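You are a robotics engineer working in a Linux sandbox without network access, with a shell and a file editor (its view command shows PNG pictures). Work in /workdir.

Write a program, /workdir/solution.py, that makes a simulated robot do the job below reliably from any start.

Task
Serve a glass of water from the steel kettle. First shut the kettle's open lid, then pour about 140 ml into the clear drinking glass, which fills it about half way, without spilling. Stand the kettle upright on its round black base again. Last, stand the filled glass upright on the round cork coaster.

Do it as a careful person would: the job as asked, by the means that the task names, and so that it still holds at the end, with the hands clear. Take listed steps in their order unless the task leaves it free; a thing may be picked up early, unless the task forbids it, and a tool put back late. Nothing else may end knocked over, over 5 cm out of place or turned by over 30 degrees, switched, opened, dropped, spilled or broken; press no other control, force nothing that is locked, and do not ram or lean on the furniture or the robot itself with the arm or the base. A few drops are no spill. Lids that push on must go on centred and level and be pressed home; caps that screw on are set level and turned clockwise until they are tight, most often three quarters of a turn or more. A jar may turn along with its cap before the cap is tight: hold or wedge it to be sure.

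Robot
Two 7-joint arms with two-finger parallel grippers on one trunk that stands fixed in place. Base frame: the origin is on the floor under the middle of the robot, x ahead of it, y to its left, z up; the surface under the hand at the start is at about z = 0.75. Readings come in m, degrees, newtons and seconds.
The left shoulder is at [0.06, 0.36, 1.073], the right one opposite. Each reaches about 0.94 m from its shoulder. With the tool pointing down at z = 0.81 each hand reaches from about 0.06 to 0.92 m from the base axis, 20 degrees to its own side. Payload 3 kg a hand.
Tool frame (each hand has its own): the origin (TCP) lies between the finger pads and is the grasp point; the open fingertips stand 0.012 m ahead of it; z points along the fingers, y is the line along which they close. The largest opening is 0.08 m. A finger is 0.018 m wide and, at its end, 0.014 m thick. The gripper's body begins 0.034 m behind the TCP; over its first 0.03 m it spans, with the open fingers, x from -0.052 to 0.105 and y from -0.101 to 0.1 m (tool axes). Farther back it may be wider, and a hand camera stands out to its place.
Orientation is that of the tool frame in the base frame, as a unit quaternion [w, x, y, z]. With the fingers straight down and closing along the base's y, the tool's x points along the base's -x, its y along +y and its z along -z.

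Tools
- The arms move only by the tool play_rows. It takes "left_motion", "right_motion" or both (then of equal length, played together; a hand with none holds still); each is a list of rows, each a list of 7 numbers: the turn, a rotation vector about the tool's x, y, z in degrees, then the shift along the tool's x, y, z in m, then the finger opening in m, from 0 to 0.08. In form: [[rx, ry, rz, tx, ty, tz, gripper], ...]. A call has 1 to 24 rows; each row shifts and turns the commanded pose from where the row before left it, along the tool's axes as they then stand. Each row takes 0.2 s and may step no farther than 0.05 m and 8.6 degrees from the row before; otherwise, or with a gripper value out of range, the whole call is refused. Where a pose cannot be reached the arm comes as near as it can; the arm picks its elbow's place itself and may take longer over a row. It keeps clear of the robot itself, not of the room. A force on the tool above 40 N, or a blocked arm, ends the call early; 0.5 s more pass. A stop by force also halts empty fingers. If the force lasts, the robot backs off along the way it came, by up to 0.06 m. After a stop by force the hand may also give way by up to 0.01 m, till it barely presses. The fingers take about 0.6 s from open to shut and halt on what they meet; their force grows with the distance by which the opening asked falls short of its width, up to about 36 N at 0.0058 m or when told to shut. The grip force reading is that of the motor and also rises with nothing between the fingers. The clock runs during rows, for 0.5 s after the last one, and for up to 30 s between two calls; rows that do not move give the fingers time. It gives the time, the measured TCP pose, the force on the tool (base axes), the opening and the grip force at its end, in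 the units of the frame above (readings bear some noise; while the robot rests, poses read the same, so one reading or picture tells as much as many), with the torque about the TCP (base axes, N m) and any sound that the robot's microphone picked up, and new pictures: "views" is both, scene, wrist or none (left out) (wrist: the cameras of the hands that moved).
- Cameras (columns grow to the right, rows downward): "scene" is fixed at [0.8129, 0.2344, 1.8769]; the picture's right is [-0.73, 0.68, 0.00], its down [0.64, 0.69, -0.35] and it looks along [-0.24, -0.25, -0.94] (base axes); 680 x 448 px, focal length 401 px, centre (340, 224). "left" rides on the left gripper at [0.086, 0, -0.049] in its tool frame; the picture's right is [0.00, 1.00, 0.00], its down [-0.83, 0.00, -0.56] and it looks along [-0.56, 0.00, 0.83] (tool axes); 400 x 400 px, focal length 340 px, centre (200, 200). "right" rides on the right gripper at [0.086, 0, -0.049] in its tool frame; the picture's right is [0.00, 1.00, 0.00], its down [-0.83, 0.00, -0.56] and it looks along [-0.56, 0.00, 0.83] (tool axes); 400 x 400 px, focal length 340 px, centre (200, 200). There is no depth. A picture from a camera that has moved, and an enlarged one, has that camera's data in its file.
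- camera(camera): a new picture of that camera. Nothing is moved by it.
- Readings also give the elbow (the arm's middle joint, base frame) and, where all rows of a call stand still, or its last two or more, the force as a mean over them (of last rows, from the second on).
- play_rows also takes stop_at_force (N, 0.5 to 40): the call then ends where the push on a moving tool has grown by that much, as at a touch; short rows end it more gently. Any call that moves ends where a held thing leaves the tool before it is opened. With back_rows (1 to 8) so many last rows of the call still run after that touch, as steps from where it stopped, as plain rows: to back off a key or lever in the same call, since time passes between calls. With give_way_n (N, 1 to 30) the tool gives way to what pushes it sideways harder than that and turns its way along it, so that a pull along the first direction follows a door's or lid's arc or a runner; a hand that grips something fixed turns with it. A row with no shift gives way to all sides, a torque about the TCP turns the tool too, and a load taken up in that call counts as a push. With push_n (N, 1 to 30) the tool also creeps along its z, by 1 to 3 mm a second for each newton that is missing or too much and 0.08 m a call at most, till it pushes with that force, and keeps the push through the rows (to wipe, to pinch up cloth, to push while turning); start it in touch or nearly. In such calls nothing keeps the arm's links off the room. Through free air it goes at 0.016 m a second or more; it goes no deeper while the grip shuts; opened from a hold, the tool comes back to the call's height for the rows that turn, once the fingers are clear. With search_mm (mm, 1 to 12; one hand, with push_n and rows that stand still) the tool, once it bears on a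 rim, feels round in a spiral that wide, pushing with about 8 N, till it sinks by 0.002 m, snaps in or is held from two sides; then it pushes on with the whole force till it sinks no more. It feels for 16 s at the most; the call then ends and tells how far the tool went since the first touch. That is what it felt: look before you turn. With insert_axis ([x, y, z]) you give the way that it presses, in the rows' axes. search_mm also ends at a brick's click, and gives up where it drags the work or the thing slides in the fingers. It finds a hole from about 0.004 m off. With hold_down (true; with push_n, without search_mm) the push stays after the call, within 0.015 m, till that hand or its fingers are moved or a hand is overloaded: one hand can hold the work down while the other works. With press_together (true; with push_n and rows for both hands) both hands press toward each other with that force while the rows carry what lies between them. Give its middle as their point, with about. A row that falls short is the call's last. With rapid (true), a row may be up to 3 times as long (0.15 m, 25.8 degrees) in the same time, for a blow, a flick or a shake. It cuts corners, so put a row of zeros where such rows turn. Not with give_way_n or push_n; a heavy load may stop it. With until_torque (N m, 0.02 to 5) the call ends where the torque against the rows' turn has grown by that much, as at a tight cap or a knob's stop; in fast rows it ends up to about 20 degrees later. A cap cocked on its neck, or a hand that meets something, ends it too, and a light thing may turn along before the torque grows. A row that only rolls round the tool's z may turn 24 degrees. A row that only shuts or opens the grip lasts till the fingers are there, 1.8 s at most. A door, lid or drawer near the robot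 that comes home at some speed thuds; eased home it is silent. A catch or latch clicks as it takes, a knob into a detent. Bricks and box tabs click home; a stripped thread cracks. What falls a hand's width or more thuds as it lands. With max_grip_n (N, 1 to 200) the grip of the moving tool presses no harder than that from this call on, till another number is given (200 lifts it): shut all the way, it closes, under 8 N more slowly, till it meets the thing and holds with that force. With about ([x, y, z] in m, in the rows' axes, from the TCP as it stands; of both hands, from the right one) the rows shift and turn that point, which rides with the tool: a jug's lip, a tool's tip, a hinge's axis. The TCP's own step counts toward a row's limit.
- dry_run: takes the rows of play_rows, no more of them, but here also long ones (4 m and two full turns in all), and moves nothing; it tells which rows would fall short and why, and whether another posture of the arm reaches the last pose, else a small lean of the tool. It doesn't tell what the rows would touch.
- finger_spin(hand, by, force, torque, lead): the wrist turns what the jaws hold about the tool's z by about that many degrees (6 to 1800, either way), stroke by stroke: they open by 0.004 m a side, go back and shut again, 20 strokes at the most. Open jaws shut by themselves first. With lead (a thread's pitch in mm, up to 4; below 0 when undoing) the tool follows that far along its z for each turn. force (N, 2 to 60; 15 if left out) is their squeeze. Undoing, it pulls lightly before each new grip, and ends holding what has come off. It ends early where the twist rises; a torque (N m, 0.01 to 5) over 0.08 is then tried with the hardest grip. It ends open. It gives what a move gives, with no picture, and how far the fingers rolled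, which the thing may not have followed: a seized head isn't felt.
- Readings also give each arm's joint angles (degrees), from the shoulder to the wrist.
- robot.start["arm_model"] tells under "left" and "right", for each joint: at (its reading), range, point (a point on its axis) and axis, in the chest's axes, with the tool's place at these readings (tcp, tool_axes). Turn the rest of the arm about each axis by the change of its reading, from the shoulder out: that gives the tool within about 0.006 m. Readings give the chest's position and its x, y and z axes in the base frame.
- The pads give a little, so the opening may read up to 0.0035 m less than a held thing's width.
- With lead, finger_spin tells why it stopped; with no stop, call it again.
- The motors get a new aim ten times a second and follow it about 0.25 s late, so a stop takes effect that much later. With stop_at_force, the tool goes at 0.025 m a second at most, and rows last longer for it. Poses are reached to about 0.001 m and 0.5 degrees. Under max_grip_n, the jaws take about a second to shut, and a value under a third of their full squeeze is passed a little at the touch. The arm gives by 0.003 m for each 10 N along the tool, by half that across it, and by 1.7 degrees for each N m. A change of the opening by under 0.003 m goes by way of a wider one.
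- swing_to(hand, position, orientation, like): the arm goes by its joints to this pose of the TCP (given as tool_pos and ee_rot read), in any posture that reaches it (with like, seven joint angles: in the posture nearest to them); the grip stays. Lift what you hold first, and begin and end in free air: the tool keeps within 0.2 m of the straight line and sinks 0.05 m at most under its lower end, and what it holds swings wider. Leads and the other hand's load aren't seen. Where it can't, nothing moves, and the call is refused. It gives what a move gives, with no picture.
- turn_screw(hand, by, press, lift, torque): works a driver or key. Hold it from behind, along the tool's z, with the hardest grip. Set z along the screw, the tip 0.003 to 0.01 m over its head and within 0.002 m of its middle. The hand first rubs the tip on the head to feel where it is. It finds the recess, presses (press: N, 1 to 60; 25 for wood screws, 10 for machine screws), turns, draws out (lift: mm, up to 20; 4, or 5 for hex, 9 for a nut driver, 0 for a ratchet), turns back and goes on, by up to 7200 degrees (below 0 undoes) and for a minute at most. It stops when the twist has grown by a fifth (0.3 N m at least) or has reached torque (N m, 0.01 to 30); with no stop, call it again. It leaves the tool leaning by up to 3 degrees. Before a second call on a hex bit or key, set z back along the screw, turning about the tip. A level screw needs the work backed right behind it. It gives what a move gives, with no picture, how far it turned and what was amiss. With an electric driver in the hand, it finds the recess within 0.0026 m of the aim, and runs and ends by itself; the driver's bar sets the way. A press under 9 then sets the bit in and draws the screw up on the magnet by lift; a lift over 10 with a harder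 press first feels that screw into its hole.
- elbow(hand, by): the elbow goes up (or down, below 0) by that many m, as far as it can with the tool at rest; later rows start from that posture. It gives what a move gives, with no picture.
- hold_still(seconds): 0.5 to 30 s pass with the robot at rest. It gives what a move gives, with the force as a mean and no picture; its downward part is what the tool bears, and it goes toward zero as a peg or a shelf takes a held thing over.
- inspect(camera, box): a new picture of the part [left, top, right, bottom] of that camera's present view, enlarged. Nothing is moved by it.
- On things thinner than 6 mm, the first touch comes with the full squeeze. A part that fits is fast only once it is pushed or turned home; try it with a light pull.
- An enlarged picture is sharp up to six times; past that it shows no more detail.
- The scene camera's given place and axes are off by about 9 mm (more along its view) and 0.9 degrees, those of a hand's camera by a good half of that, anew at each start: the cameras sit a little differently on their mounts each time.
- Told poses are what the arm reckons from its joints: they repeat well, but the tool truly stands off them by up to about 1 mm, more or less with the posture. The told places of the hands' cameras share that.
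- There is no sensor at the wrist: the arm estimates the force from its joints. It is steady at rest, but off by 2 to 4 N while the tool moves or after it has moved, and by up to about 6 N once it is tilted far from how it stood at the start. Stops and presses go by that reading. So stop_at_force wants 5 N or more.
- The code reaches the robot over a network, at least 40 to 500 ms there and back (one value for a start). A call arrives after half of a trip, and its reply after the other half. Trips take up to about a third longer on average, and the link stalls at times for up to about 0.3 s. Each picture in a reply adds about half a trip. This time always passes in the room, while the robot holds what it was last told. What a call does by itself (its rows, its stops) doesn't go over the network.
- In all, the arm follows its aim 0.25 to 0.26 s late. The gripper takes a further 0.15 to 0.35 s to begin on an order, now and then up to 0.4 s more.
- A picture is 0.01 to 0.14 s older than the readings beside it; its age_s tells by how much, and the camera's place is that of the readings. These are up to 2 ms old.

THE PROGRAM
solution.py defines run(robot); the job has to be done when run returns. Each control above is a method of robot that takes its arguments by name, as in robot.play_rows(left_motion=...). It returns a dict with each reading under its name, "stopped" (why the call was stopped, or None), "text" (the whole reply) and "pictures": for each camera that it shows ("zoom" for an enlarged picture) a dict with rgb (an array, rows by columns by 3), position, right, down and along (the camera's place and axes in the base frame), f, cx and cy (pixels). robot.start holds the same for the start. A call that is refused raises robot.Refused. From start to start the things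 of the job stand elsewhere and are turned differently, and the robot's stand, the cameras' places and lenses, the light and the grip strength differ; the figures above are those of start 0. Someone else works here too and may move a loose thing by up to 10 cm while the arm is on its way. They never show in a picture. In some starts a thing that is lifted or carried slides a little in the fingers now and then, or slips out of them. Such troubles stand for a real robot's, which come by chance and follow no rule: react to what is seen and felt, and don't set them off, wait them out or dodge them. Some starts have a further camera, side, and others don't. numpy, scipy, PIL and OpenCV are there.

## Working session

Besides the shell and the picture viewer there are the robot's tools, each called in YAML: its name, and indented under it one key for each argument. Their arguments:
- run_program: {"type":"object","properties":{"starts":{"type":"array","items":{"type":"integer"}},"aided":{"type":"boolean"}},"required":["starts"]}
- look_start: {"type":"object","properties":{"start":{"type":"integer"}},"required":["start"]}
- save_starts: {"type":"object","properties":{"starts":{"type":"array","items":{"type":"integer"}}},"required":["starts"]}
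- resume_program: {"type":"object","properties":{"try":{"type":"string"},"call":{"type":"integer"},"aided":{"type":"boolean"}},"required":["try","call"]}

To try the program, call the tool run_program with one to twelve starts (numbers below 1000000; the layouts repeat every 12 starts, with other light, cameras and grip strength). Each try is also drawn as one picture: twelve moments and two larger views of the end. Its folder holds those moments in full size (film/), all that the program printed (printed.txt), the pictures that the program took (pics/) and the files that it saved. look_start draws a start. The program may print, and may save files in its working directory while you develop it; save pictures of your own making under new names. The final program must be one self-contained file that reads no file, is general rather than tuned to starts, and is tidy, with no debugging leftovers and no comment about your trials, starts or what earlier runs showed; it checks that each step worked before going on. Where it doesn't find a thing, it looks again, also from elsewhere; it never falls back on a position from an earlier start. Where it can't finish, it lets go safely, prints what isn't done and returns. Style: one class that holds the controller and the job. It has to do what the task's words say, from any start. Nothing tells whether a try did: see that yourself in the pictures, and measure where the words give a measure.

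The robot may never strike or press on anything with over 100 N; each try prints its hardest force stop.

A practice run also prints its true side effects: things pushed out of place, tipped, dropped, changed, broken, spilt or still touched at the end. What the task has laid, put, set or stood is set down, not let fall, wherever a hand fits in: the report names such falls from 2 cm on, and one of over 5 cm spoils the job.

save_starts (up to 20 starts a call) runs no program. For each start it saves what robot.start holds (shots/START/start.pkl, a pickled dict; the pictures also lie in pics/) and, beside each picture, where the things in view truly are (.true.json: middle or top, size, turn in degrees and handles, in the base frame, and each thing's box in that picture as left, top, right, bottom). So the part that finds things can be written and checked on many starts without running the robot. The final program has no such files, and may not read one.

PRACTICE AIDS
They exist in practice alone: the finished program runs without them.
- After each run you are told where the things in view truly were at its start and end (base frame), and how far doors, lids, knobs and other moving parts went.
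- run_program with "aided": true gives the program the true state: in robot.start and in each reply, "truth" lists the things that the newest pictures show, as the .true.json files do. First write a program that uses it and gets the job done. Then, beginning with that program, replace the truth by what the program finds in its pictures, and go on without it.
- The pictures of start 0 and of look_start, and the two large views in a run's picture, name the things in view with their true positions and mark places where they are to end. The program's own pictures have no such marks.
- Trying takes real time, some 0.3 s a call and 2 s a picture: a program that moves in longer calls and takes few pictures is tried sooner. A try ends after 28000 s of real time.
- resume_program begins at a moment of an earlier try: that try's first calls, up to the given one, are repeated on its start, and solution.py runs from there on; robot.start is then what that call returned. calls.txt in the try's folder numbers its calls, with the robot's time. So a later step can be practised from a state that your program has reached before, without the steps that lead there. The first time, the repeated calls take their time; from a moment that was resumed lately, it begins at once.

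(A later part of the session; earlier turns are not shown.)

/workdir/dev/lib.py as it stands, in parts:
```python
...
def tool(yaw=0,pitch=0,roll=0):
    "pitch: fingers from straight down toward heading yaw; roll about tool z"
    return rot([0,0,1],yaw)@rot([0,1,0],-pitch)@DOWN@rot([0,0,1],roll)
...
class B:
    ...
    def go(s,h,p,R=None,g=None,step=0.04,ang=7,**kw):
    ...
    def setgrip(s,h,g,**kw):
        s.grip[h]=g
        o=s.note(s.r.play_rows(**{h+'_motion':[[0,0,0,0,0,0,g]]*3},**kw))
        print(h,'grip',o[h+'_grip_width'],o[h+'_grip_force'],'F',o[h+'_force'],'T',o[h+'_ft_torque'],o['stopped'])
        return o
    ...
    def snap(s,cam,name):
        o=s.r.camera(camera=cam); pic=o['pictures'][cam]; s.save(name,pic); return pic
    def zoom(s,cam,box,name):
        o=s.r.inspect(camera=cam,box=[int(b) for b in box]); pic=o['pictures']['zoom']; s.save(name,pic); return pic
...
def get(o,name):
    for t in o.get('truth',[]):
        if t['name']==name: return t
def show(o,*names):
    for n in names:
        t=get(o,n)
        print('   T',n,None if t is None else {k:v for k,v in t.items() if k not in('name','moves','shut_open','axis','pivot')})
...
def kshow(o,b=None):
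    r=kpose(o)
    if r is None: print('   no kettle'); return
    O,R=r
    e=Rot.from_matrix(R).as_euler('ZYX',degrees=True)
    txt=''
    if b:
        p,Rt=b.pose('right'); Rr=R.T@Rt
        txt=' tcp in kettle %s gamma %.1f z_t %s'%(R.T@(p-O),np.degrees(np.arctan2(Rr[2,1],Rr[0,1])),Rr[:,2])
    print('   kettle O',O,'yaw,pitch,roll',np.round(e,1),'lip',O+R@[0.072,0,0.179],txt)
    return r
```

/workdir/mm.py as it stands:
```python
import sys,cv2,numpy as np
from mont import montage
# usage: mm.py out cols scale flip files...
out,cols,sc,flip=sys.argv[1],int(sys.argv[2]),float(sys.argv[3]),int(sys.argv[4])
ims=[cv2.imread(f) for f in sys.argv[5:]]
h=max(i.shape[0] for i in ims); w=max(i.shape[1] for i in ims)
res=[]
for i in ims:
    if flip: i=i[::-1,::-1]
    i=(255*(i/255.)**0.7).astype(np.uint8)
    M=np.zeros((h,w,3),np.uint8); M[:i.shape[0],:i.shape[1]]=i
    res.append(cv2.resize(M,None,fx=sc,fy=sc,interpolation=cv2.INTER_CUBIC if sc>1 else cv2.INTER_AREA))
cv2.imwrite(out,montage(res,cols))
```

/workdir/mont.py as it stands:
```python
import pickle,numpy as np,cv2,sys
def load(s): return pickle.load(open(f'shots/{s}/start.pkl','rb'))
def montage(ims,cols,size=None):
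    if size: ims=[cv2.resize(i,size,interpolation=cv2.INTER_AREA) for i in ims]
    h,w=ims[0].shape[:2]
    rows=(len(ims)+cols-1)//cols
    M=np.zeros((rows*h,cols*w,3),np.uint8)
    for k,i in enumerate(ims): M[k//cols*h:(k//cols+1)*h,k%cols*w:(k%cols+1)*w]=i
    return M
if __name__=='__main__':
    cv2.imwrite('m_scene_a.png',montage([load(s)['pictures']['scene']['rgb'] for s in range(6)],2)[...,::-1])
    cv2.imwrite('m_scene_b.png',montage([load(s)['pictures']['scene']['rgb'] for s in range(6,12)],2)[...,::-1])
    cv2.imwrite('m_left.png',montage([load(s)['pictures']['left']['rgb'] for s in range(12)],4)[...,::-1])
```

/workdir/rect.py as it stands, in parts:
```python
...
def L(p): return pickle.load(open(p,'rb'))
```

resume_program:
  try: "008_start9"
  call: 26
  aided: true

```text
start 9: the program ran to its end; ended at 108 s after 44 calls; force stops 0; side effects: kettle is still touched; picture: runs/009_start9/film.png
truly, at the start (base frame, m): kettle lid middle [0.832, 0.001, 0.996], turned to 79.9 degrees (shut 0.0, open 80.0); kettle middle [0.832, 0.008, 0.858], turned -93.0 degrees; glass middle [0.712, 0.269, 0.8], turned -56.0 degrees; coaster top [0.348, 0.093, 0.756], turned 0.0 degrees; spray trigger middle [0.686, -0.23, 0.917], turned to -0.0 degrees (shut 0.0, open 20.0); kettle switch middle [0.828, -0.066, 0.947], turned to 0.0 degrees (shut 0.0, open 14.0); spray bottle middle [0.665, -0.236, 0.853], turned -165.0 degrees; coiled cord middle [0.773, 0.491, 1.014]; red cloth middle [0.682, -0.131, 0.761], its own corners [[0.625, -0.186, 0.756], [0.609, -0.174, 0.757], [0.744, -0.171, 0.759], [0.758, -0.164, 0.756]], 43% lying open; tray middle [0.71, -0.167, 0.759], turned -93.0 degrees
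truly, at the end (base frame, m): kettle lid middle [0.71, 0.199, 0.996], turned to -0.0 degrees (shut 0.0, open 80.0); kettle middle [0.706, 0.132, 0.937], turned -93.0 degrees; glass middle [0.712, 0.269, 0.8], turned -56.0 degrees; coaster top [0.348, 0.093, 0.756], turned 0.0 degrees; kettle switch middle [0.705, 0.114, 1.052], turned to 0.0 degrees (shut 0.0, open 14.0); kettle base middle [0.834, 0.036, 0.762], turned -93.0 degrees; coiled cord middle [0.773, 0.491, 1.014]; red cloth middle [0.682, -0.131, 0.761], its own corners [[0.625, -0.186, 0.756], [0.609, -0.174, 0.757], [0.744, -0.171, 0.759], [0.758, -0.164, 0.756]], 43% lying open; spray trigger middle [0.686, -0.23, 0.917], turned to -0.0 degrees (shut 0.0, open 20.0); left desk drawer middle [0.47, 0.228, 0.628], slid to 0.0 (shut 0.0, open 0.35); tray middle [0.71, -0.167, 0.759], turned -93.0 degrees; coaster middle [0.348, 0.093, 0.753], turned 0.0 degrees; spray bottle middle [0.665, -0.236, 0.853], turned -165.0 degrees; kettle plug middle [1.029, 0.159, 0.82], turned -90.0 degrees; kettle cord middle [0.942, -0.094, 0.754]; kettle socket switch middle [1.041, 0.198, 0.824], turned to 14.0 degrees (shut 0.0, open 14.0)
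truly, parts that move: kettle lid turns from 0 (shut) to 80 (open) degrees: 79.9 at the start, -0 to 79.9 on the way, -0 at the end; spray trigger turns from 0 (shut) to 20 (open) degrees: -0 at the start, -0 to -0 on the way, -0 at the end; kettle switch turns from 0 (shut) to 14 (open) degrees: 0 at the start, 0 to 0 on the way, 0 at the end; kettle socket switch turns from 0 (shut) to 14 (open) degrees: 14 at the start, 14 to 14 on the way, 14 at the end; left desk drawer slides from 0 (shut) to 350 (open) mm: 0 at the start, 0 to 0 on the way, 0 at the end
w': -93.0, 'tilt': 31, 'foot_top_z': [0.803, 1.071], 'handles': [[0.703, 0.061, 1.002]]}, {'name': 'glass', 'centre': [0.712, 0.269, 0.8], 'size': [0.08, 0.078, 0.1], 'yaw': -56.0, 'tilt': 0, 'foot_top_z': [0.75, 0.85]}, {'name': 'coaster', 'top': [0.348, 0.093, 0.756], 'size': [0.08, 0.08], 'yaw': 0.0}, {'name': 'kettle switch', 'centre': [0.705, 0.114, 1.052], 'handles': [[0.705, 0.107, 1.061]], 'moves': 'turns', 'axis': [1.0, -0.05, 0.0], 'pivot': [0.706, 0.129, 1.051], 'now': 0.0, 'shut_open': [0.0, 14.0]}, {'name': 'kettle base', 'centre': [0.834, 0.036, 0.762], 'size': [0.166, 0.166, 0.024], 'yaw': -93.0, 'tilt': 0, 'foot_top_z': [0.75, 0.774]}, {'name': 'coiled cord', 'centre': [0.773, 0.491, 1.014], 'corners': [[0.789, 0.512, 1.083], [0.764, 0.514, 1.012], [0.763, 0.467, 1.028], [0.78, 0.465, 0.986]], 'top_z': 1.108}, {'name': 'red cloth', 'centre': [0.682, -0.131, 0.761], 'corners': [[0.758, -0.164, 0.756], [0.748, -0.079, 0.759], [0.614, -0.094, 0.766], [0.609, -0.174, 0.757]], 'top_z': 0.78, 'own_corners': [[0.625, -0.186, 0.756], [0.609, -0.174, 0.757], [0.744, -0.171, 0.759], [0.758, -0.164, 0.756]], 'lies_open': 0.43}, {'name': 'spray trigger', 'centre': [0.686, -0.23, 0.917], 'handles': [[0.692, -0.229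, 0.908]], 'moves': 'turns', 'axis': [-0.26, 0.97, 0.0], 'pivot': [0.682, -0.231, 0.935], 'now': -0.0, 'shut_open': [0.0, 20.0]}, {'name': 'left desk drawer', 'centre': [0.47, 0.228, 0.628], 'handles': [[0.256, 0.228, 0.652]], 'moves': 'slides', 'axis': [-1.0, 0.0, 0.0], 'now': 0.0, 'shut_open': [0.0, 0.35]}, {'name': 'tray', 'centre': [0.71, -0.167, 0.759], 'size': [0.216, 0.24, 0.019], 'yaw': -93.0, 'tilt': 0, 'foot_top_z': [0.75, 0.769]}, {'name': 'coaster', 'centre': [0.348, 0.093, 0.753], 'size': [0.1, 0.1, 0.006], 'yaw': 0.0, 'tilt': 0, 'foot_top_z': [0.75, 0.756]}, {'name': 'spray bottle', 'centre': [0.665, -0.236, 0.853], 'size': [0.067, 0.043, 0.199], 'yaw': -165.0, 'tilt': 0, 'foot_top_z': [0.754, 0.953]}, {'name': 'kettle plug', 'centre': [1.029, 0.159, 0.82], 'size': [0.037, 0.041, 0.025], 'yaw': -90.0, 'tilt': 90, 'foot_top_z': [0.8, 0.84]}, {'name': 'kettle cord', 'centre': [0.942, -0.094, 0.754], 'corners': [[1.029, 0.159, 0.783], [0.976, 0.136, 0.753], [0.92, -0.28, 0.753], [0.961, -0.293, 0.753]], 'top_z': 0.79}, {'name': 'kettle socket switch', 'centre': [1.041, 0.198, 0.824], 'handles': [[1.038, 0.198, 0.811]], 'moves': 'turns', 'axis': [0.0, -1.0, 0.0], 'pivot': [1.041, 0.198, 0.824], 'now': 14.0, 'shut_open': [0.0, 14.0]}]
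```

```bash
cd /workdir/runs/009_start9; grep -v "^\[{" printed.txt | cut -c1-190 | sed -e 's/tcp in kettle/tcp/' -e 's/right go.*err/err/' | head -44; python3 ../../mm.py /workdir/v.png 5 0.8 1 my_p*.png
```

```text
   kettle O [0.8443 0.036  0.8319] yaw,pitch,roll [85.4 -1.4  1.2] lip [0.8534 0.103  1.0126]  tcp [-0.0917  0.0112  0.1273] gamma -91.4 z_t [ 0.0252 -0.9996  0.0149]
t=54.2 left go [0.5438 0.3337 0.9309] err [-0.2192 -0.0849  0.4873] ang 0.19 F [-2.0, -3.6, -2.3] T [0.3, -0.17, 0.02] w 0.08 q [26.4, 0.6, -15.7, 145.2, 102.2, 6.3, -110.4]
t=56.5 err [-0.0028 -1.1763  0.2963] ang 0.32 F [1.8, -2.8, -7.8] T [-0.23, 0.87, -0.19] w 0.0643 q [39.2, 33.0, 0.2, 108.5, -132.8, 62.9, 61.2]
t=58.5 err [-0.0044 -0.0745  1.5746] ang 0.54 F [1.5, -4.7, -7.3] T [0.06, 0.79, 0.0] w 0.065 q [43.2, 37.5, 0.3, 99.1, -126.6, 61.3, 35.6]
   kettle O [0.7044 0.1268 0.8283] yaw,pitch,roll [87.1 19.8  0.1] lip [0.7111 0.2549 0.9724]  tcp [-0.0924  0.0114  0.1275] gamma -91.0 z_t [ 0.0219 -0.9996  0.0173]
   mean [1.79, -4.91, -8.05] [-0.06, 0.84, 0.1] []
t=63.1 err [-0.217  -0.3474  1.2425] ang 0.36 F [1.5, -2.7, -10.4] T [0.24, 0.58, -0.1] w 0.0648 q [44.7, 36.7, -1.1, 98.0, -124.4, 59.4, 18.0]
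   kettle O [0.7027 0.0921 0.8354] yaw,pitch,roll [86.9 35.4  0.1] lip [0.7119 0.2541 0.9397]  tcp [-0.0925  0.0118  0.1278] gamma -91.2 z_t [ 0.0259 -0.9996  0.0147]
   mean [1.15, -3.11, -10.39] [0.16, 0.56, -0.08] []
t=67.3 err [ 0.281   0.0653 -0.5225] ang 0.35 F [2.5, -3.2, -7.9] T [0.31, 0.71, 0.1] w 0.0634 q [45.8, 37.4, -1.7, 95.9, -123.0, 58.7, 7.1]
   kettle O [0.7027 0.0785 0.844 ] yaw,pitch,roll [86.7 44.8 -0.1] lip [0.7125 0.2555 0.9202]  tcp [-0.0923  0.0116  0.1269] gamma -91.1 z_t [ 0.0264 -0.9995  0.0166]
   mean [2.12, -3.18, -7.79] [0.19, 0.77, 0.06] []
t=71.7 err [-0.4854  0.1574 -0.2275] ang 0.14 F [1.3, -3.3, -7.5] T [0.45, 0.81, -0.08] w 0.0634 q [46.7, 38.8, -2.1, 93.8, -121.5, 58.5, -1.2]
   kettle O [0.7011 0.0713 0.8459] yaw,pitch,roll [86.7 51.7  0.1] lip [0.712  0.2561 0.9002]  tcp [-0.0927  0.0116  0.1267] gamma -91.5 z_t [ 0.0262 -0.9995  0.0198]
   mean [1.18, -3.18, -7.44] [0.49, 0.89, -0.11] []
t=76.1 err [-0.4588  0.4163  0.2717] ang 0.25 F [2.2, -4.5, -8.7] T [0.57, 0.76, -0.06] w 0.0633 q [47.3, 39.6, -2.3, 91.7, -120.2, 57.7, -8.9]
   kettle O [0.7021 0.0663 0.8559] yaw,pitch,roll [87.  57.9 -0.2] lip [0.7115 0.256  0.8898]  tcp [-0.0928  0.0121  0.127 ] gamma -91.5 z_t [ 0.0279 -0.9995  0.013 ]
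   mean [1.96, -3.76, -8.63] [0.45, 0.69, -0.02] []
t=80.4 err [ 0.5171  0.7239 -0.125 ] ang 0.13 F [2.5, -4.0, -8.9] T [0.69, 0.77, 0.03] w 0.0633 q [47.8, 40.3, -2.4, 90.0, -119.1, 57.4, -14.2]
   kettle O [0.7026 0.0639 0.8642] yaw,pitch,roll [87.1 62.2 -0.1] lip [0.7123 0.2556 0.884 ]  tcp [-0.0925  0.012   0.127 ] gamma -91.3 z_t [ 0.0246 -0.9996  0.0134]
   mean [2.33, -4.31, -7.98] [0.63, 0.9, 0.06] []
t=84.6 err [-0.3381 -0.4615  0.3649] ang 0.53 F [3.1, -3.1, -7.4] T [0.63, 0.93, 0.0] w 0.0631 q [48.3, 41.1, -2.4, 88.3, -117.5, 57.7, -19.6]
   kettle O [0.7009 0.0631 0.8721] yaw,pitch,roll [86.4 65.8 -0. ] lip [0.7128 0.2555 0.88  ]  tcp [-0.093   0.012   0.1268] gamma -91.6 z_t [ 0.0249 -0.9996  0.0162]
   mean [3.21, -3.19, -7.24] [0.62, 1.06, -0.05] []
t=88.9 err [ 0.6014  0.0605 -0.6834] ang 0.34 F [2.2, -2.2, -8.0] T [0.64, 0.85, -0.17] w 0.0631 q [48.5, 41.4, -2.5, 87.0, -117.6, 56.8, -23.2]
   kettle O [0.7026 0.0631 0.8816] yaw,pitch,roll [86.7 69.  -0.4] lip [0.7125 0.2558 0.8787]  tcp [-0.0928  0.0116  0.1267] gamma -91.3 z_t [ 0.0271 -0.9994  0.0201]
   mean [2.1, -2.57, -7.67] [0.79, 0.9, -0.21] []
t=92.9 err [ 0.5257 -0.0084  0.1366] ang 0.28 F [1.4, -3.2, -7.2] T [0.77, 0.78, -0.06] w 0.0631 q [48.9, 42.0, -2.4, 85.3, -115.8, 56.9, -28.1]
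   kettle O [0.7024 0.0638 0.8917] yaw,pitch,roll [86.5 71.7 -0.2] lip [0.7136 0.256  0.8797]  tcp [-0.093   0.0123  0.1269] gamma -91.6 z_t [ 0.0269 -0.9995  0.0163]
   mean [0.72, -2.12, -7.18] [0.79, 0.84, -0.15] []
t=97.1 err [ 0.2358  0.1513 -0.5603] ang 0.17 F [2.0, -3.6, -6.4] T [0.77, 0.97, 0.04] w 0.0631 q [49.2, 42.6, -2.3, 83.7, -114.8, 56.7, -32.4]
   kettle O [0.7014 0.0642 0.9022] yaw,pitch,roll [86.8 75.2  0.1] lip [0.7124 0.2553 0.8784]  tcp [-0.0927  0.0117  0.1265] gamma -91.1 z_t [ 0.0264 -0.9995  0.0184]
   mean [2.13, -3.81, -6.72] [0.65, 0.86, 0.09] []
t=101.2 err [-0.5673 -0.24    0.4395] ang 0.24 F [3.7, -2.8, -6.9] T [1.05, 0.88, 0.04] w 0.063 q [49.6, 43.0, -2.4, 82.4, -114.3, 56.6, -36.5]
   kettle O [0.7024 0.0653 0.9124] yaw,pitch,roll [84.4 77.9 -2.6] lip [0.7127 0.2551 0.8794]  tcp [-0.0931  0.0118  0.1269] gamma -91.5 z_t [ 0.0304 -0.9994  0.014 ]
   mean [3.41, -2.43, -6.4] [1.02, 0.86, -0.04] []
t=108.3 err [ 0.8875 -0.8458 -0.1284] ang 1.06 F [1.2, -0.9, -7.3] T [0.12, 0.76, -0.22] w 0.063 q [44.6, 37.0, -1.4, 98.5, -125.6, 59.8, 23.6]
   kettle O [0.7055 0.1005 0.8309] yaw,pitch,roll [87.  30.8 -0.2] lip [0.7129 0.2537 0.948 ]  tcp [-0.0923  0.0122  0.1272] gamma -91.6 z_t [ 0.0266 -0.9995  0.0176]
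```

View /workdir/v.png

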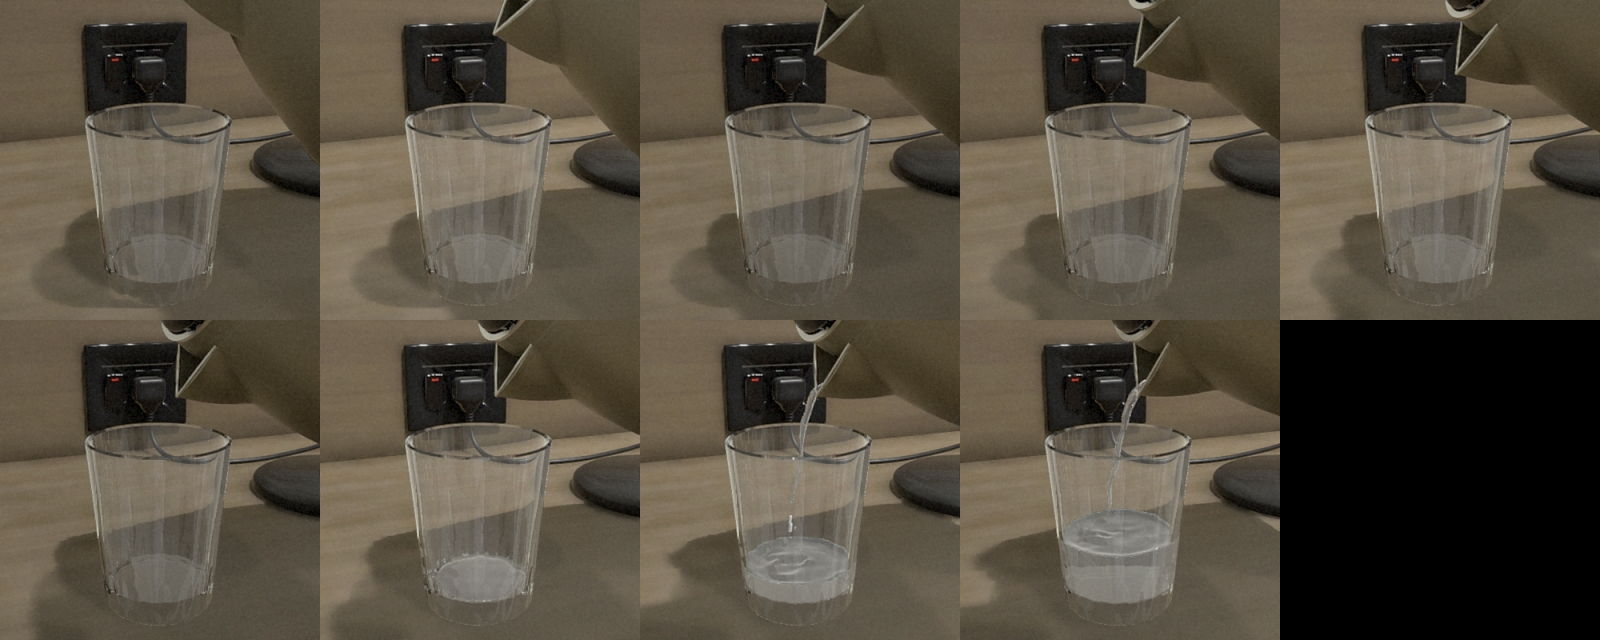

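```bash
cd /workdir
cat > dev/e8.py <<'E'
def run(robot):
    b=B(robot)
    G=np.array(get(robot.start,'glass')['centre'])
    b.go('right',[0.45,-0.3,1.15])
    R=tool(0,0)
    for k,off in enumerate([0,0.002,-0.004,0.006]):
        T=np.array([G[0],G[1]+off,0.821])
        b.go('left',T+[-0.065,0,0.1],R,g=0.08)
        b.go('left',T+[-0.065,0,0],R)
        if k==0:
            b.snap('left','pre')
        o=b.go('left',T,R,step=0.006,views='scene'); show(o,'glass')
        o=b.setgrip('left',0,views='scene',max_grip_n=20); show(o,'glass')
        if k==0: b.snap('left','grip')
        o=b.go('left',T+0.03*Z,R,step=0.01,views='scene'); show(o,'glass')
        if k==0: b.snap('left','lift')
        o=b.go('left',T-0.002*Z,R,step=0.005,views='scene'); show(o,'glass')
        o=b.setgrip('left',0.08,views='scene'); show(o,'glass')
        o=b.go('left',T+[-0.065,0,0],R,step=0.006,views='scene'); show(o,'glass')
        G=np.array(get(o,'glass')['centre'])
E
cat dev/lib.py dev/kin.py dev/e8.py > solution.py
```

```text
(no output)
```

run_program:
  starts: [9]
  aided: true

```text
start 9: the program ran to its end; ended at 67 s after 36 calls; force stops 0; side effects: none; picture: runs/010_start9/film.png
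truly, at the start (base frame, m): kettle lid middle [0.832, 0.001, 0.996], turned to 79.9 degrees (shut 0.0, open 80.0); kettle middle [0.832, 0.008, 0.858], turned -93.0 degrees; glass middle [0.712, 0.269, 0.8], turned -56.0 degrees; coaster top [0.348, 0.093, 0.756], turned 0.0 degrees; spray trigger middle [0.686, -0.23, 0.917], turned to -0.0 degrees (shut 0.0, open 20.0); kettle switch middle [0.828, -0.066, 0.947], turned to 0.0 degrees (shut 0.0, open 14.0); spray bottle middle [0.665, -0.236, 0.853], turned -165.0 degrees; coiled cord middle [0.773, 0.491, 1.014]; red cloth middle [0.682, -0.131, 0.761], its own corners [[0.625, -0.186, 0.756], [0.609, -0.174, 0.757], [0.744, -0.171, 0.759], [0.758, -0.164, 0.756]], 43% lying open; tray middle [0.71, -0.167, 0.759], turned -93.0 degrees
truly, at the end (base frame, m): kettle lid middle [0.832, 0.001, 0.996], turned to 79.9 degrees (shut 0.0, open 80.0); kettle middle [0.832, 0.008, 0.858], turned -93.0 degrees; glass middle [0.782, 0.303, 0.8], turned -55.0 degrees; coaster top [0.348, 0.093, 0.756], turned 0.0 degrees; coiled cord middle [0.773, 0.491, 1.014]; kettle base middle [0.834, 0.035, 0.762], turned -93.0 degrees; left desk drawer middle [0.47, 0.228, 0.628], slid to 0.0 (shut 0.0, open 0.35); spray trigger middle [0.686, -0.23, 0.917], turned to -0.0 degrees (shut 0.0, open 20.0); kettle socket switch middle [1.041, 0.198, 0.824], turned to 14.0 degrees (shut 0.0, open 14.0); kettle plug middle [1.029, 0.159, 0.82], turned -90.0 degrees; kettle switch middle [0.828, -0.066, 0.947], turned to 0.0 degrees (shut 0.0, open 14.0); spray bottle middle [0.665, -0.236, 0.853], turned -165.0 degrees; coaster middle [0.348, 0.093, 0.753], turned 0.0 degrees; red cloth middle [0.682, -0.131, 0.761], its own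 corners [[0.625, -0.186, 0.756], [0.609, -0.174, 0.757], [0.744, -0.171, 0.759], [0.758, -0.164, 0.756]], 43% lying open
truly, parts that move: kettle lid turns from 0 (shut) to 80 (open) degrees: 79.9 at the start, 79.9 to 79.9 on the way, 79.9 at the end; spray trigger turns from 0 (shut) to 20 (open) degrees: -0 at the start, -0 to -0 on the way, -0 at the end; kettle switch turns from 0 (shut) to 14 (open) degrees: 0 at the start, 0 to 0 on the way, 0 at the end; left desk drawer slides from 0 (shut) to 350 (open) mm: 0 at the start, 0 to 0 on the way, 0 at the end; kettle socket switch turns from 0 (shut) to 14 (open) degrees: 14 at the start, 14 to 14 on the way, 14 at the end
.14, -0.23, -0.07] w 0.0755 q [2.7, 46.4, 2.8, 87.1, -2.8, 46.5, 6.6]
   T glass {'centre': [0.774, 0.298, 0.8], 'size': [0.08, 0.078, 0.1], 'yaw': -68.0, 'tilt': 0, 'foot_top_z': [0.75, 0.85]}
left grip 0.08 0.1 F [-2.1, -1.9, -1.7] T [0.11, -0.24, -0.01] None
   T glass {'centre': [0.774, 0.298, 0.8], 'size': [0.08, 0.078, 0.1], 'yaw': -68.0, 'tilt': 0, 'foot_top_z': [0.75, 0.85]}
t=51.5 left go [0.701 0.298 0.821] err [-1.  -0.4 -0.2] ang 0.16 F [-0.2, -2.3, 0.0] T [0.31, -0.02, -0.04] w 0.08 q [2.8, 36.3, 2.9, 105.7, -2.8, 38.2, 7.4]
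   T glass {'centre': [0.774, 0.298, 0.8], 'size': [0.08, 0.078, 0.1], 'yaw': -68.0, 'tilt': 0, 'foot_top_z': [0.75, 0.85]}
t=52.8 left go [0.709 0.304 0.921] err [0.3 0.2 0.6] ang 0.16 F [0.6, -0.7, -1.1] T [0.02, -0.01, -0.12] w 0.08 q [2.0, 27.4, 3.2, 103.2, -2.0, 49.6, 6.2]
t=54.0 left go [0.709 0.304 0.821] err [ 1.  -0.5  0.3] ang 0.46 F [-2.6, -2.6, -1.8] T [0.2, -0.17, -0.04] w 0.08 q [2.4, 37.5, 2.8, 103.3, -2.7, 39.3, 6.2]
t=56.9 left go [0.774 0.304 0.821] err [-0.8  0.4 -0.2] ang 0.46 F [-3.2, -2.8, -1.3] T [0.25, -0.26, -0.11] w 0.08 q [2.1, 47.4, 2.8, 85.1, -2.1, 47.4, 5.5]
   T glass {'centre': [0.781, 0.301, 0.8], 'size': [0.08, 0.078, 0.1], 'yaw': -55.0, 'tilt': 0, 'foot_top_z': [0.75, 0.85]}
left grip 0.0745 20.0 F [-2.9, -1.9, -0.9] T [0.29, -0.26, -0.11] None
   T glass {'centre': [0.781, 0.303, 0.8], 'size': [0.08, 0.078, 0.1], 'yaw': -55.0, 'tilt': 0, 'foot_top_z': [0.75, 0.851]}
t=60.1 left go [0.774 0.304 0.851] err [ 0.3  0.7 -0.4] ang 0.23 F [-0.6, -3.2, -1.7] T [0.35, -0.07, -0.04] w 0.0745 q [2.4, 44.7, 2.6, 85.0, -2.4, 50.6, 5.7]
   T glass {'centre': [0.782, 0.304, 0.83], 'size': [0.08, 0.078, 0.1], 'yaw': -55.0, 'tilt': 0, 'foot_top_z': [0.78, 0.881]}
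t=62.3 left go [0.774 0.304 0.819] err [0.1 0.1 1.4] ang 0.26 F [-0.9, -0.1, -0.4] T [-0.04, -0.09, -0.11] w 0.0745 q [2.6, 47.5, 2.3, 85.1, -2.6, 47.3, 6.0]
   T glass {'centre': [0.782, 0.303, 0.8], 'size': [0.08, 0.078, 0.1], 'yaw': -55.0, 'tilt': 0, 'foot_top_z': [0.75, 0.85]}
left grip 0.08 0.2 F [-0.8, -1.5, 0.4] T [0.14, -0.14, -0.09] None
   T glass {'centre': [0.782, 0.303, 0.8], 'size': [0.08, 0.078, 0.1], 'yaw': -55.0, 'tilt': 0, 'foot_top_z': [0.75, 0.85]}
t=66.9 left go [0.709 0.304 0.821] err [ 0.3 -1.1  0.2] ang 0.36 F [-2.1, -3.8, 0.1] T [0.38, -0.18, -0.08] w 0.08 q [2.7, 37.3, 2.4, 103.7, -2.6, 38.8, 6.8]
   T glass {'centre': [0.782, 0.303, 0.8], 'size': [0.08, 0.078, 0.1], 'yaw': -55.0, 'tilt': 0, 'foot_top_z': [0.75, 0.85]}
```

```bash
cd /workdir/runs/010_start9; sed -e "s/'size.*'yaw'/yaw/" -e 's/ q \[.*//' -e 's/ T \[.*\] w/ w/' printed.txt | cut -c1-150 | sed -n 4,40p; python3 ../../mm.py /workdir/v.png 3 1.1 0 my_pre.png my_grip.png my_lift.png
```

```text
t=8.5 left go [0.712 0.269 0.821] err [0.5 0.7 0.2] ang 0.11 F [-0.5, -1.9, -1.3] w 0.08
   T glass {'centre': [0.762, 0.301, 0.8], yaw: -63.0, 'tilt': 0, 'foot_top_z': [0.75, 0.85]}
left grip 0.0 18.5 F [-0.3, -1.8, -1.4] T [0.17, 0.02, -0.01] None
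   T glass {'centre': [0.762, 0.301, 0.8], yaw: -63.0, 'tilt': 0, 'foot_top_z': [0.75, 0.85]}
t=13.4 left go [0.712 0.269 0.851] err [-0.2  0.2  0.2] ang 0.00 F [1.0, -2.2, -0.9] w 0.0
   T glass {'centre': [0.762, 0.301, 0.8], yaw: -63.0, 'tilt': 0, 'foot_top_z': [0.75, 0.85]}
t=15.7 left go [0.712 0.269 0.819] err [ 0.1 -0.2 -0.2] ang 0.00 F [-3.3, -0.6, 2.6] w 0.0
   T glass {'centre': [0.762, 0.301, 0.8], yaw: -63.0, 'tilt': 0, 'foot_top_z': [0.75, 0.85]}
left grip 0.0795 0.0 F [-2.5, -0.7, 2.3] T [0.13, -0.28, -0.05] None
   T glass {'centre': [0.762, 0.301, 0.8], yaw: -63.0, 'tilt': 0, 'foot_top_z': [0.75, 0.85]}
t=20.5 left go [0.647 0.269 0.821] err [ 0.5  0.4 -0.2] ang 0.11 F [-0.5, -2.2, 0.4] w 0.0795
   T glass {'centre': [0.762, 0.301, 0.8], yaw: -63.0, 'tilt': 0, 'foot_top_z': [0.75, 0.85]}
t=21.8 left go [0.697 0.303 0.921] err [-0.5  0.5  0.7] ang 0.11 F [-1.3, -1.2, -0.8] w 0.0795
t=23.0 left go [0.697 0.303 0.821] err [ 0.4 -0.8  0. ] ang 0.11 F [-0.3, -3.0, -1.5] w 0.0795
t=25.9 left go [0.762 0.303 0.821] err [ 0.   0.9 -0.1] ang 0.00 F [-2.4, -4.2, 0.2] w 0.0796
   T glass {'centre': [0.766, 0.301, 0.8], yaw: -55.0, 'tilt': 0, 'foot_top_z': [0.75, 0.85]}
left grip 0.0748 19.3 F [-2.5, -3.3, 0.7] T [0.36, -0.26, -0.04] None
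   T glass {'centre': [0.766, 0.304, 0.8], yaw: -55.0, 'tilt': 0, 'foot_top_z': [0.75, 0.85]}
t=29.2 left go [0.762 0.303 0.851] err [-0.1 -1.1 -1. ] ang 0.26 F [-1.1, -2.2, -5.0] w 0.0748
   T glass {'centre': [0.766, 0.301, 0.829], yaw: -55.0, 'tilt': 0, 'foot_top_z': [0.779, 0.88]}
t=31.3 left go [0.762 0.303 0.819] err [0.5 0.4 2.1] ang 0.26 F [-2.0, -3.1, 1.2] w 0.0748
   T glass {'centre': [0.766, 0.303, 0.8], yaw: -55.0, 'tilt': 0, 'foot_top_z': [0.75, 0.851]}
left grip 0.08 0.0 F [-0.9, -2.2, 0.6] T [0.25, -0.14, -0.07] None
   T glass {'centre': [0.766, 0.302, 0.8], yaw: -55.0, 'tilt': 0, 'foot_top_z': [0.75, 0.85]}
t=36.0 left go [0.697 0.303 0.821] err [-0.1  0.2  0.2] ang 0.26 F [1.1, -3.0, -1.5] w 0.08
   T glass {'centre': [0.766, 0.302, 0.8], yaw: -55.0, 'tilt': 0, 'foot_top_z': [0.75, 0.85]}
t=37.3 left go [0.701 0.298 0.921] err [ 0.2 -0.1  0. ] ang 0.16 F [-1.0, -1.2, -2.2] w 0.08
t=38.5 left go [0.701 0.298 0.821] err [0.2 0.6 0.5] ang 0.36 F [-0.5, -1.6, 0.5] w 0.08
t=41.4 left go [0.766 0.298 0.821] err [-0.1 -0.3 -0.6] ang 0.20 F [-1.7, -1.0, -0.3] w 0.08
   T glass {'centre': [0.773, 0.299, 0.8], yaw: -68.0, 'tilt': 0, 'foot_top_z': [0.75, 0.85]}
left grip 0.0755 19.4 F [-2.8, -1.9, -0.3] T [0.16, -0.18, -0.09] None
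   T glass {'centre': [0.772, 0.297, 0.8], yaw: -68.0, 'tilt': 0, 'foot_top_z': [0.75, 0.85]}
t=44.8 left go [0.766 0.298 0.851] err [-0.1 -0.4  0.1] ang 0.11 F [-0.5, -1.6, -5.7] w 0.0755
   T glass {'centre': [0.773, 0.298, 0.831], yaw: -68.0, 'tilt': 0, 'foot_top_z': [0.781, 0.881]}
t=46.9 left go [0.766 0.298 0.819] err [0.9 0.1 1.3] ang 0.16 F [-1.2, -2.0, 0.0] w 0.0755
   T glass {'centre': [0.774, 0.298, 0.8], yaw: -68.0, 'tilt': 0, 'foot_top_z': [0.75, 0.85]}
left grip 0.08 0.1 F [-2.1, -1.9, -1.7] T [0.11, -0.24, -0.01] None
```

View /workdir/v.png

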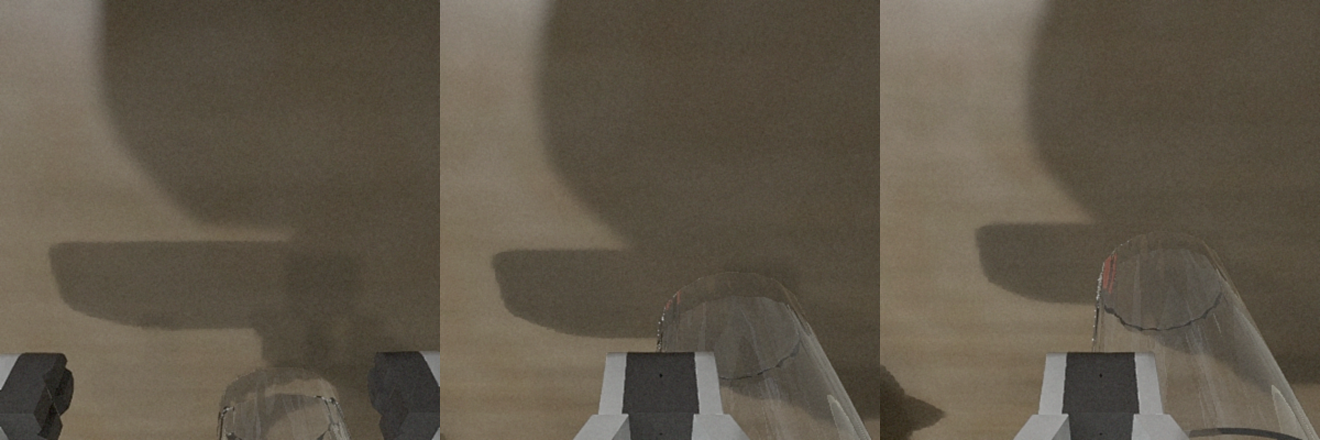

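```bash
cd /workdir
cat > dev/e9.py <<'E'
def run(robot):
    b=B(robot); D={}
    D['start']={k:v for k,v in robot.start.items()}
    for w in [0.04,0.0]:
        o=robot.play_rows(left_motion=[[0,0,0,0,0,0,w]]*3,right_motion=[[0,0,0,0,0,0,w]]*3,views='wrist'); D[w]=dict(o)
    pickle.dump(D,open('fing.pkl','wb'))
    pic=b.zoom('left',[140,280,260,400],'f0')
    o=robot.play_rows(left_motion=[[0,0,0,0,0,0,0.04]]*3)
    pic=b.zoom('left',[220,280,340,400],'f4')
E
cat dev/lib.py dev/kin.py dev/e9.py > solution.py
```

```text
(no output)
```

run_program:
  starts: [5,8]

```text
start 5: the program ran to its end; ended at 5 s after 5 calls; force stops 0; side effects: none; picture: runs/011_start5/film.png
truly, at the start (base frame, m): kettle lid middle [0.882, 0.001, 0.996], turned to 79.9 degrees (shut 0.0, open 80.0); kettle middle [0.882, 0.008, 0.858], turned -93.0 degrees; glass middle [0.496, 0.009, 0.8], turned 168.0 degrees; coaster top [0.462, -0.205, 0.756], turned 145.0 degrees; spray trigger middle [0.736, -0.23, 0.917], turned to -0.0 degrees (shut 0.0, open 20.0); spray bottle middle [0.715, -0.236, 0.853], turned -165.0 degrees; coaster middle [0.462, -0.205, 0.753], turned 145.0 degrees
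truly, at the end (base frame, m): kettle lid middle [0.882, 0.001, 0.996], turned to 79.9 degrees (shut 0.0, open 80.0); kettle middle [0.882, 0.008, 0.858], turned -93.0 degrees; glass middle [0.496, 0.009, 0.8], turned 168.0 degrees; coaster top [0.462, -0.205, 0.756], turned 145.0 degrees; spray trigger middle [0.736, -0.23, 0.917], turned to -0.0 degrees (shut 0.0, open 20.0); spray bottle middle [0.715, -0.236, 0.853], turned -165.0 degrees; coaster middle [0.462, -0.205, 0.753], turned 145.0 degrees
truly, parts that move: kettle lid turns from 0 (shut) to 80 (open) degrees: 79.9 at the start, 79.9 to 79.9 on the way, 79.9 at the end; spray trigger turns from 0 (shut) to 20 (open) degrees: -0 at the start, -0 to -0 on the way, -0 at the end

start 8: the program ran to its end; ended at 6 s after 5 calls; force stops 0; side effects: none; picture: runs/011_start8/film.png
truly, at the start (base frame, m): kettle lid middle [0.832, 0.001, 0.996], turned to 79.9 degrees (shut 0.0, open 80.0); kettle middle [0.832, 0.008, 0.858], turned -93.0 degrees; glass middle [0.755, 0.3, 0.8], turned 35.0 degrees; coaster top [0.464, -0.107, 0.756], turned 115.0 degrees; spray trigger middle [0.686, -0.23, 0.917], turned to -0.0 degrees (shut 0.0, open 20.0); kettle switch middle [0.828, -0.066, 0.947], turned to 0.0 degrees (shut 0.0, open 14.0); hair dryer middle [0.81, 0.474, 1.168], turned -89.0 degrees; hair dryer lead middle [0.773, 0.542, 1.217]; spray bottle middle [0.665, -0.236, 0.853], turned -165.0 degrees; coiled cord middle [0.773, 0.491, 1.014]
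truly, at the end (base frame, m): kettle lid middle [0.832, 0.001, 0.996], turned to 79.9 degrees (shut 0.0, open 80.0); kettle middle [0.832, 0.008, 0.858], turned -93.0 degrees; glass middle [0.755, 0.3, 0.8], turned 35.0 degrees; coaster top [0.464, -0.107, 0.756], turned 115.0 degrees; spray trigger middle [0.686, -0.23, 0.917], turned to -0.0 degrees (shut 0.0, open 20.0); kettle switch middle [0.828, -0.066, 0.947], turned to 0.0 degrees (shut 0.0, open 14.0); hair dryer middle [0.81, 0.474, 1.168], turned -89.0 degrees; hair dryer lead middle [0.773, 0.542, 1.217]; spray bottle middle [0.665, -0.236, 0.853], turned -165.0 degrees; coiled cord middle [0.773, 0.491, 1.014]
truly, parts that move: kettle lid turns from 0 (shut) to 80 (open) degrees: 79.9 at the start, 79.9 to 79.9 on the way, 79.9 at the end; spray trigger turns from 0 (shut) to 20 (open) degrees: -0 at the start, -0 to -0 on the way, -0 at the end; kettle switch turns from 0 (shut) to 14 (open) degrees: 0 at the start, 0 to 0 on the way, 0 at the end
```

```bash
cd /workdir; python3 - <<'E'
from rect import *
rows=[]
for s in (5,8):
    D=L(f'runs/011_start{s}/fing.pkl')
    for h in('left','right'):
        rows.append(np.hstack([D[k]['pictures'][h]['rgb'][270:] for k in('start',0.04,0.0)]))
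M=np.vstack(rows)
z=np.hstack([L(f'runs/011_start{s}/{n}.pkl')['rgb'] for s,n in[(5,'f0'),(5,'f4'),(8,'f4')]])
M=np.vstack([M,z]); M=(255*(M/255.)**0.65).astype(np.uint8)
cv2.imwrite('v.png',cv2.resize(M[...,::-1],None,fx=1.25,fy=1.25,interpolation=cv2.INTER_CUBIC))
E
```

```text
(no output)
```

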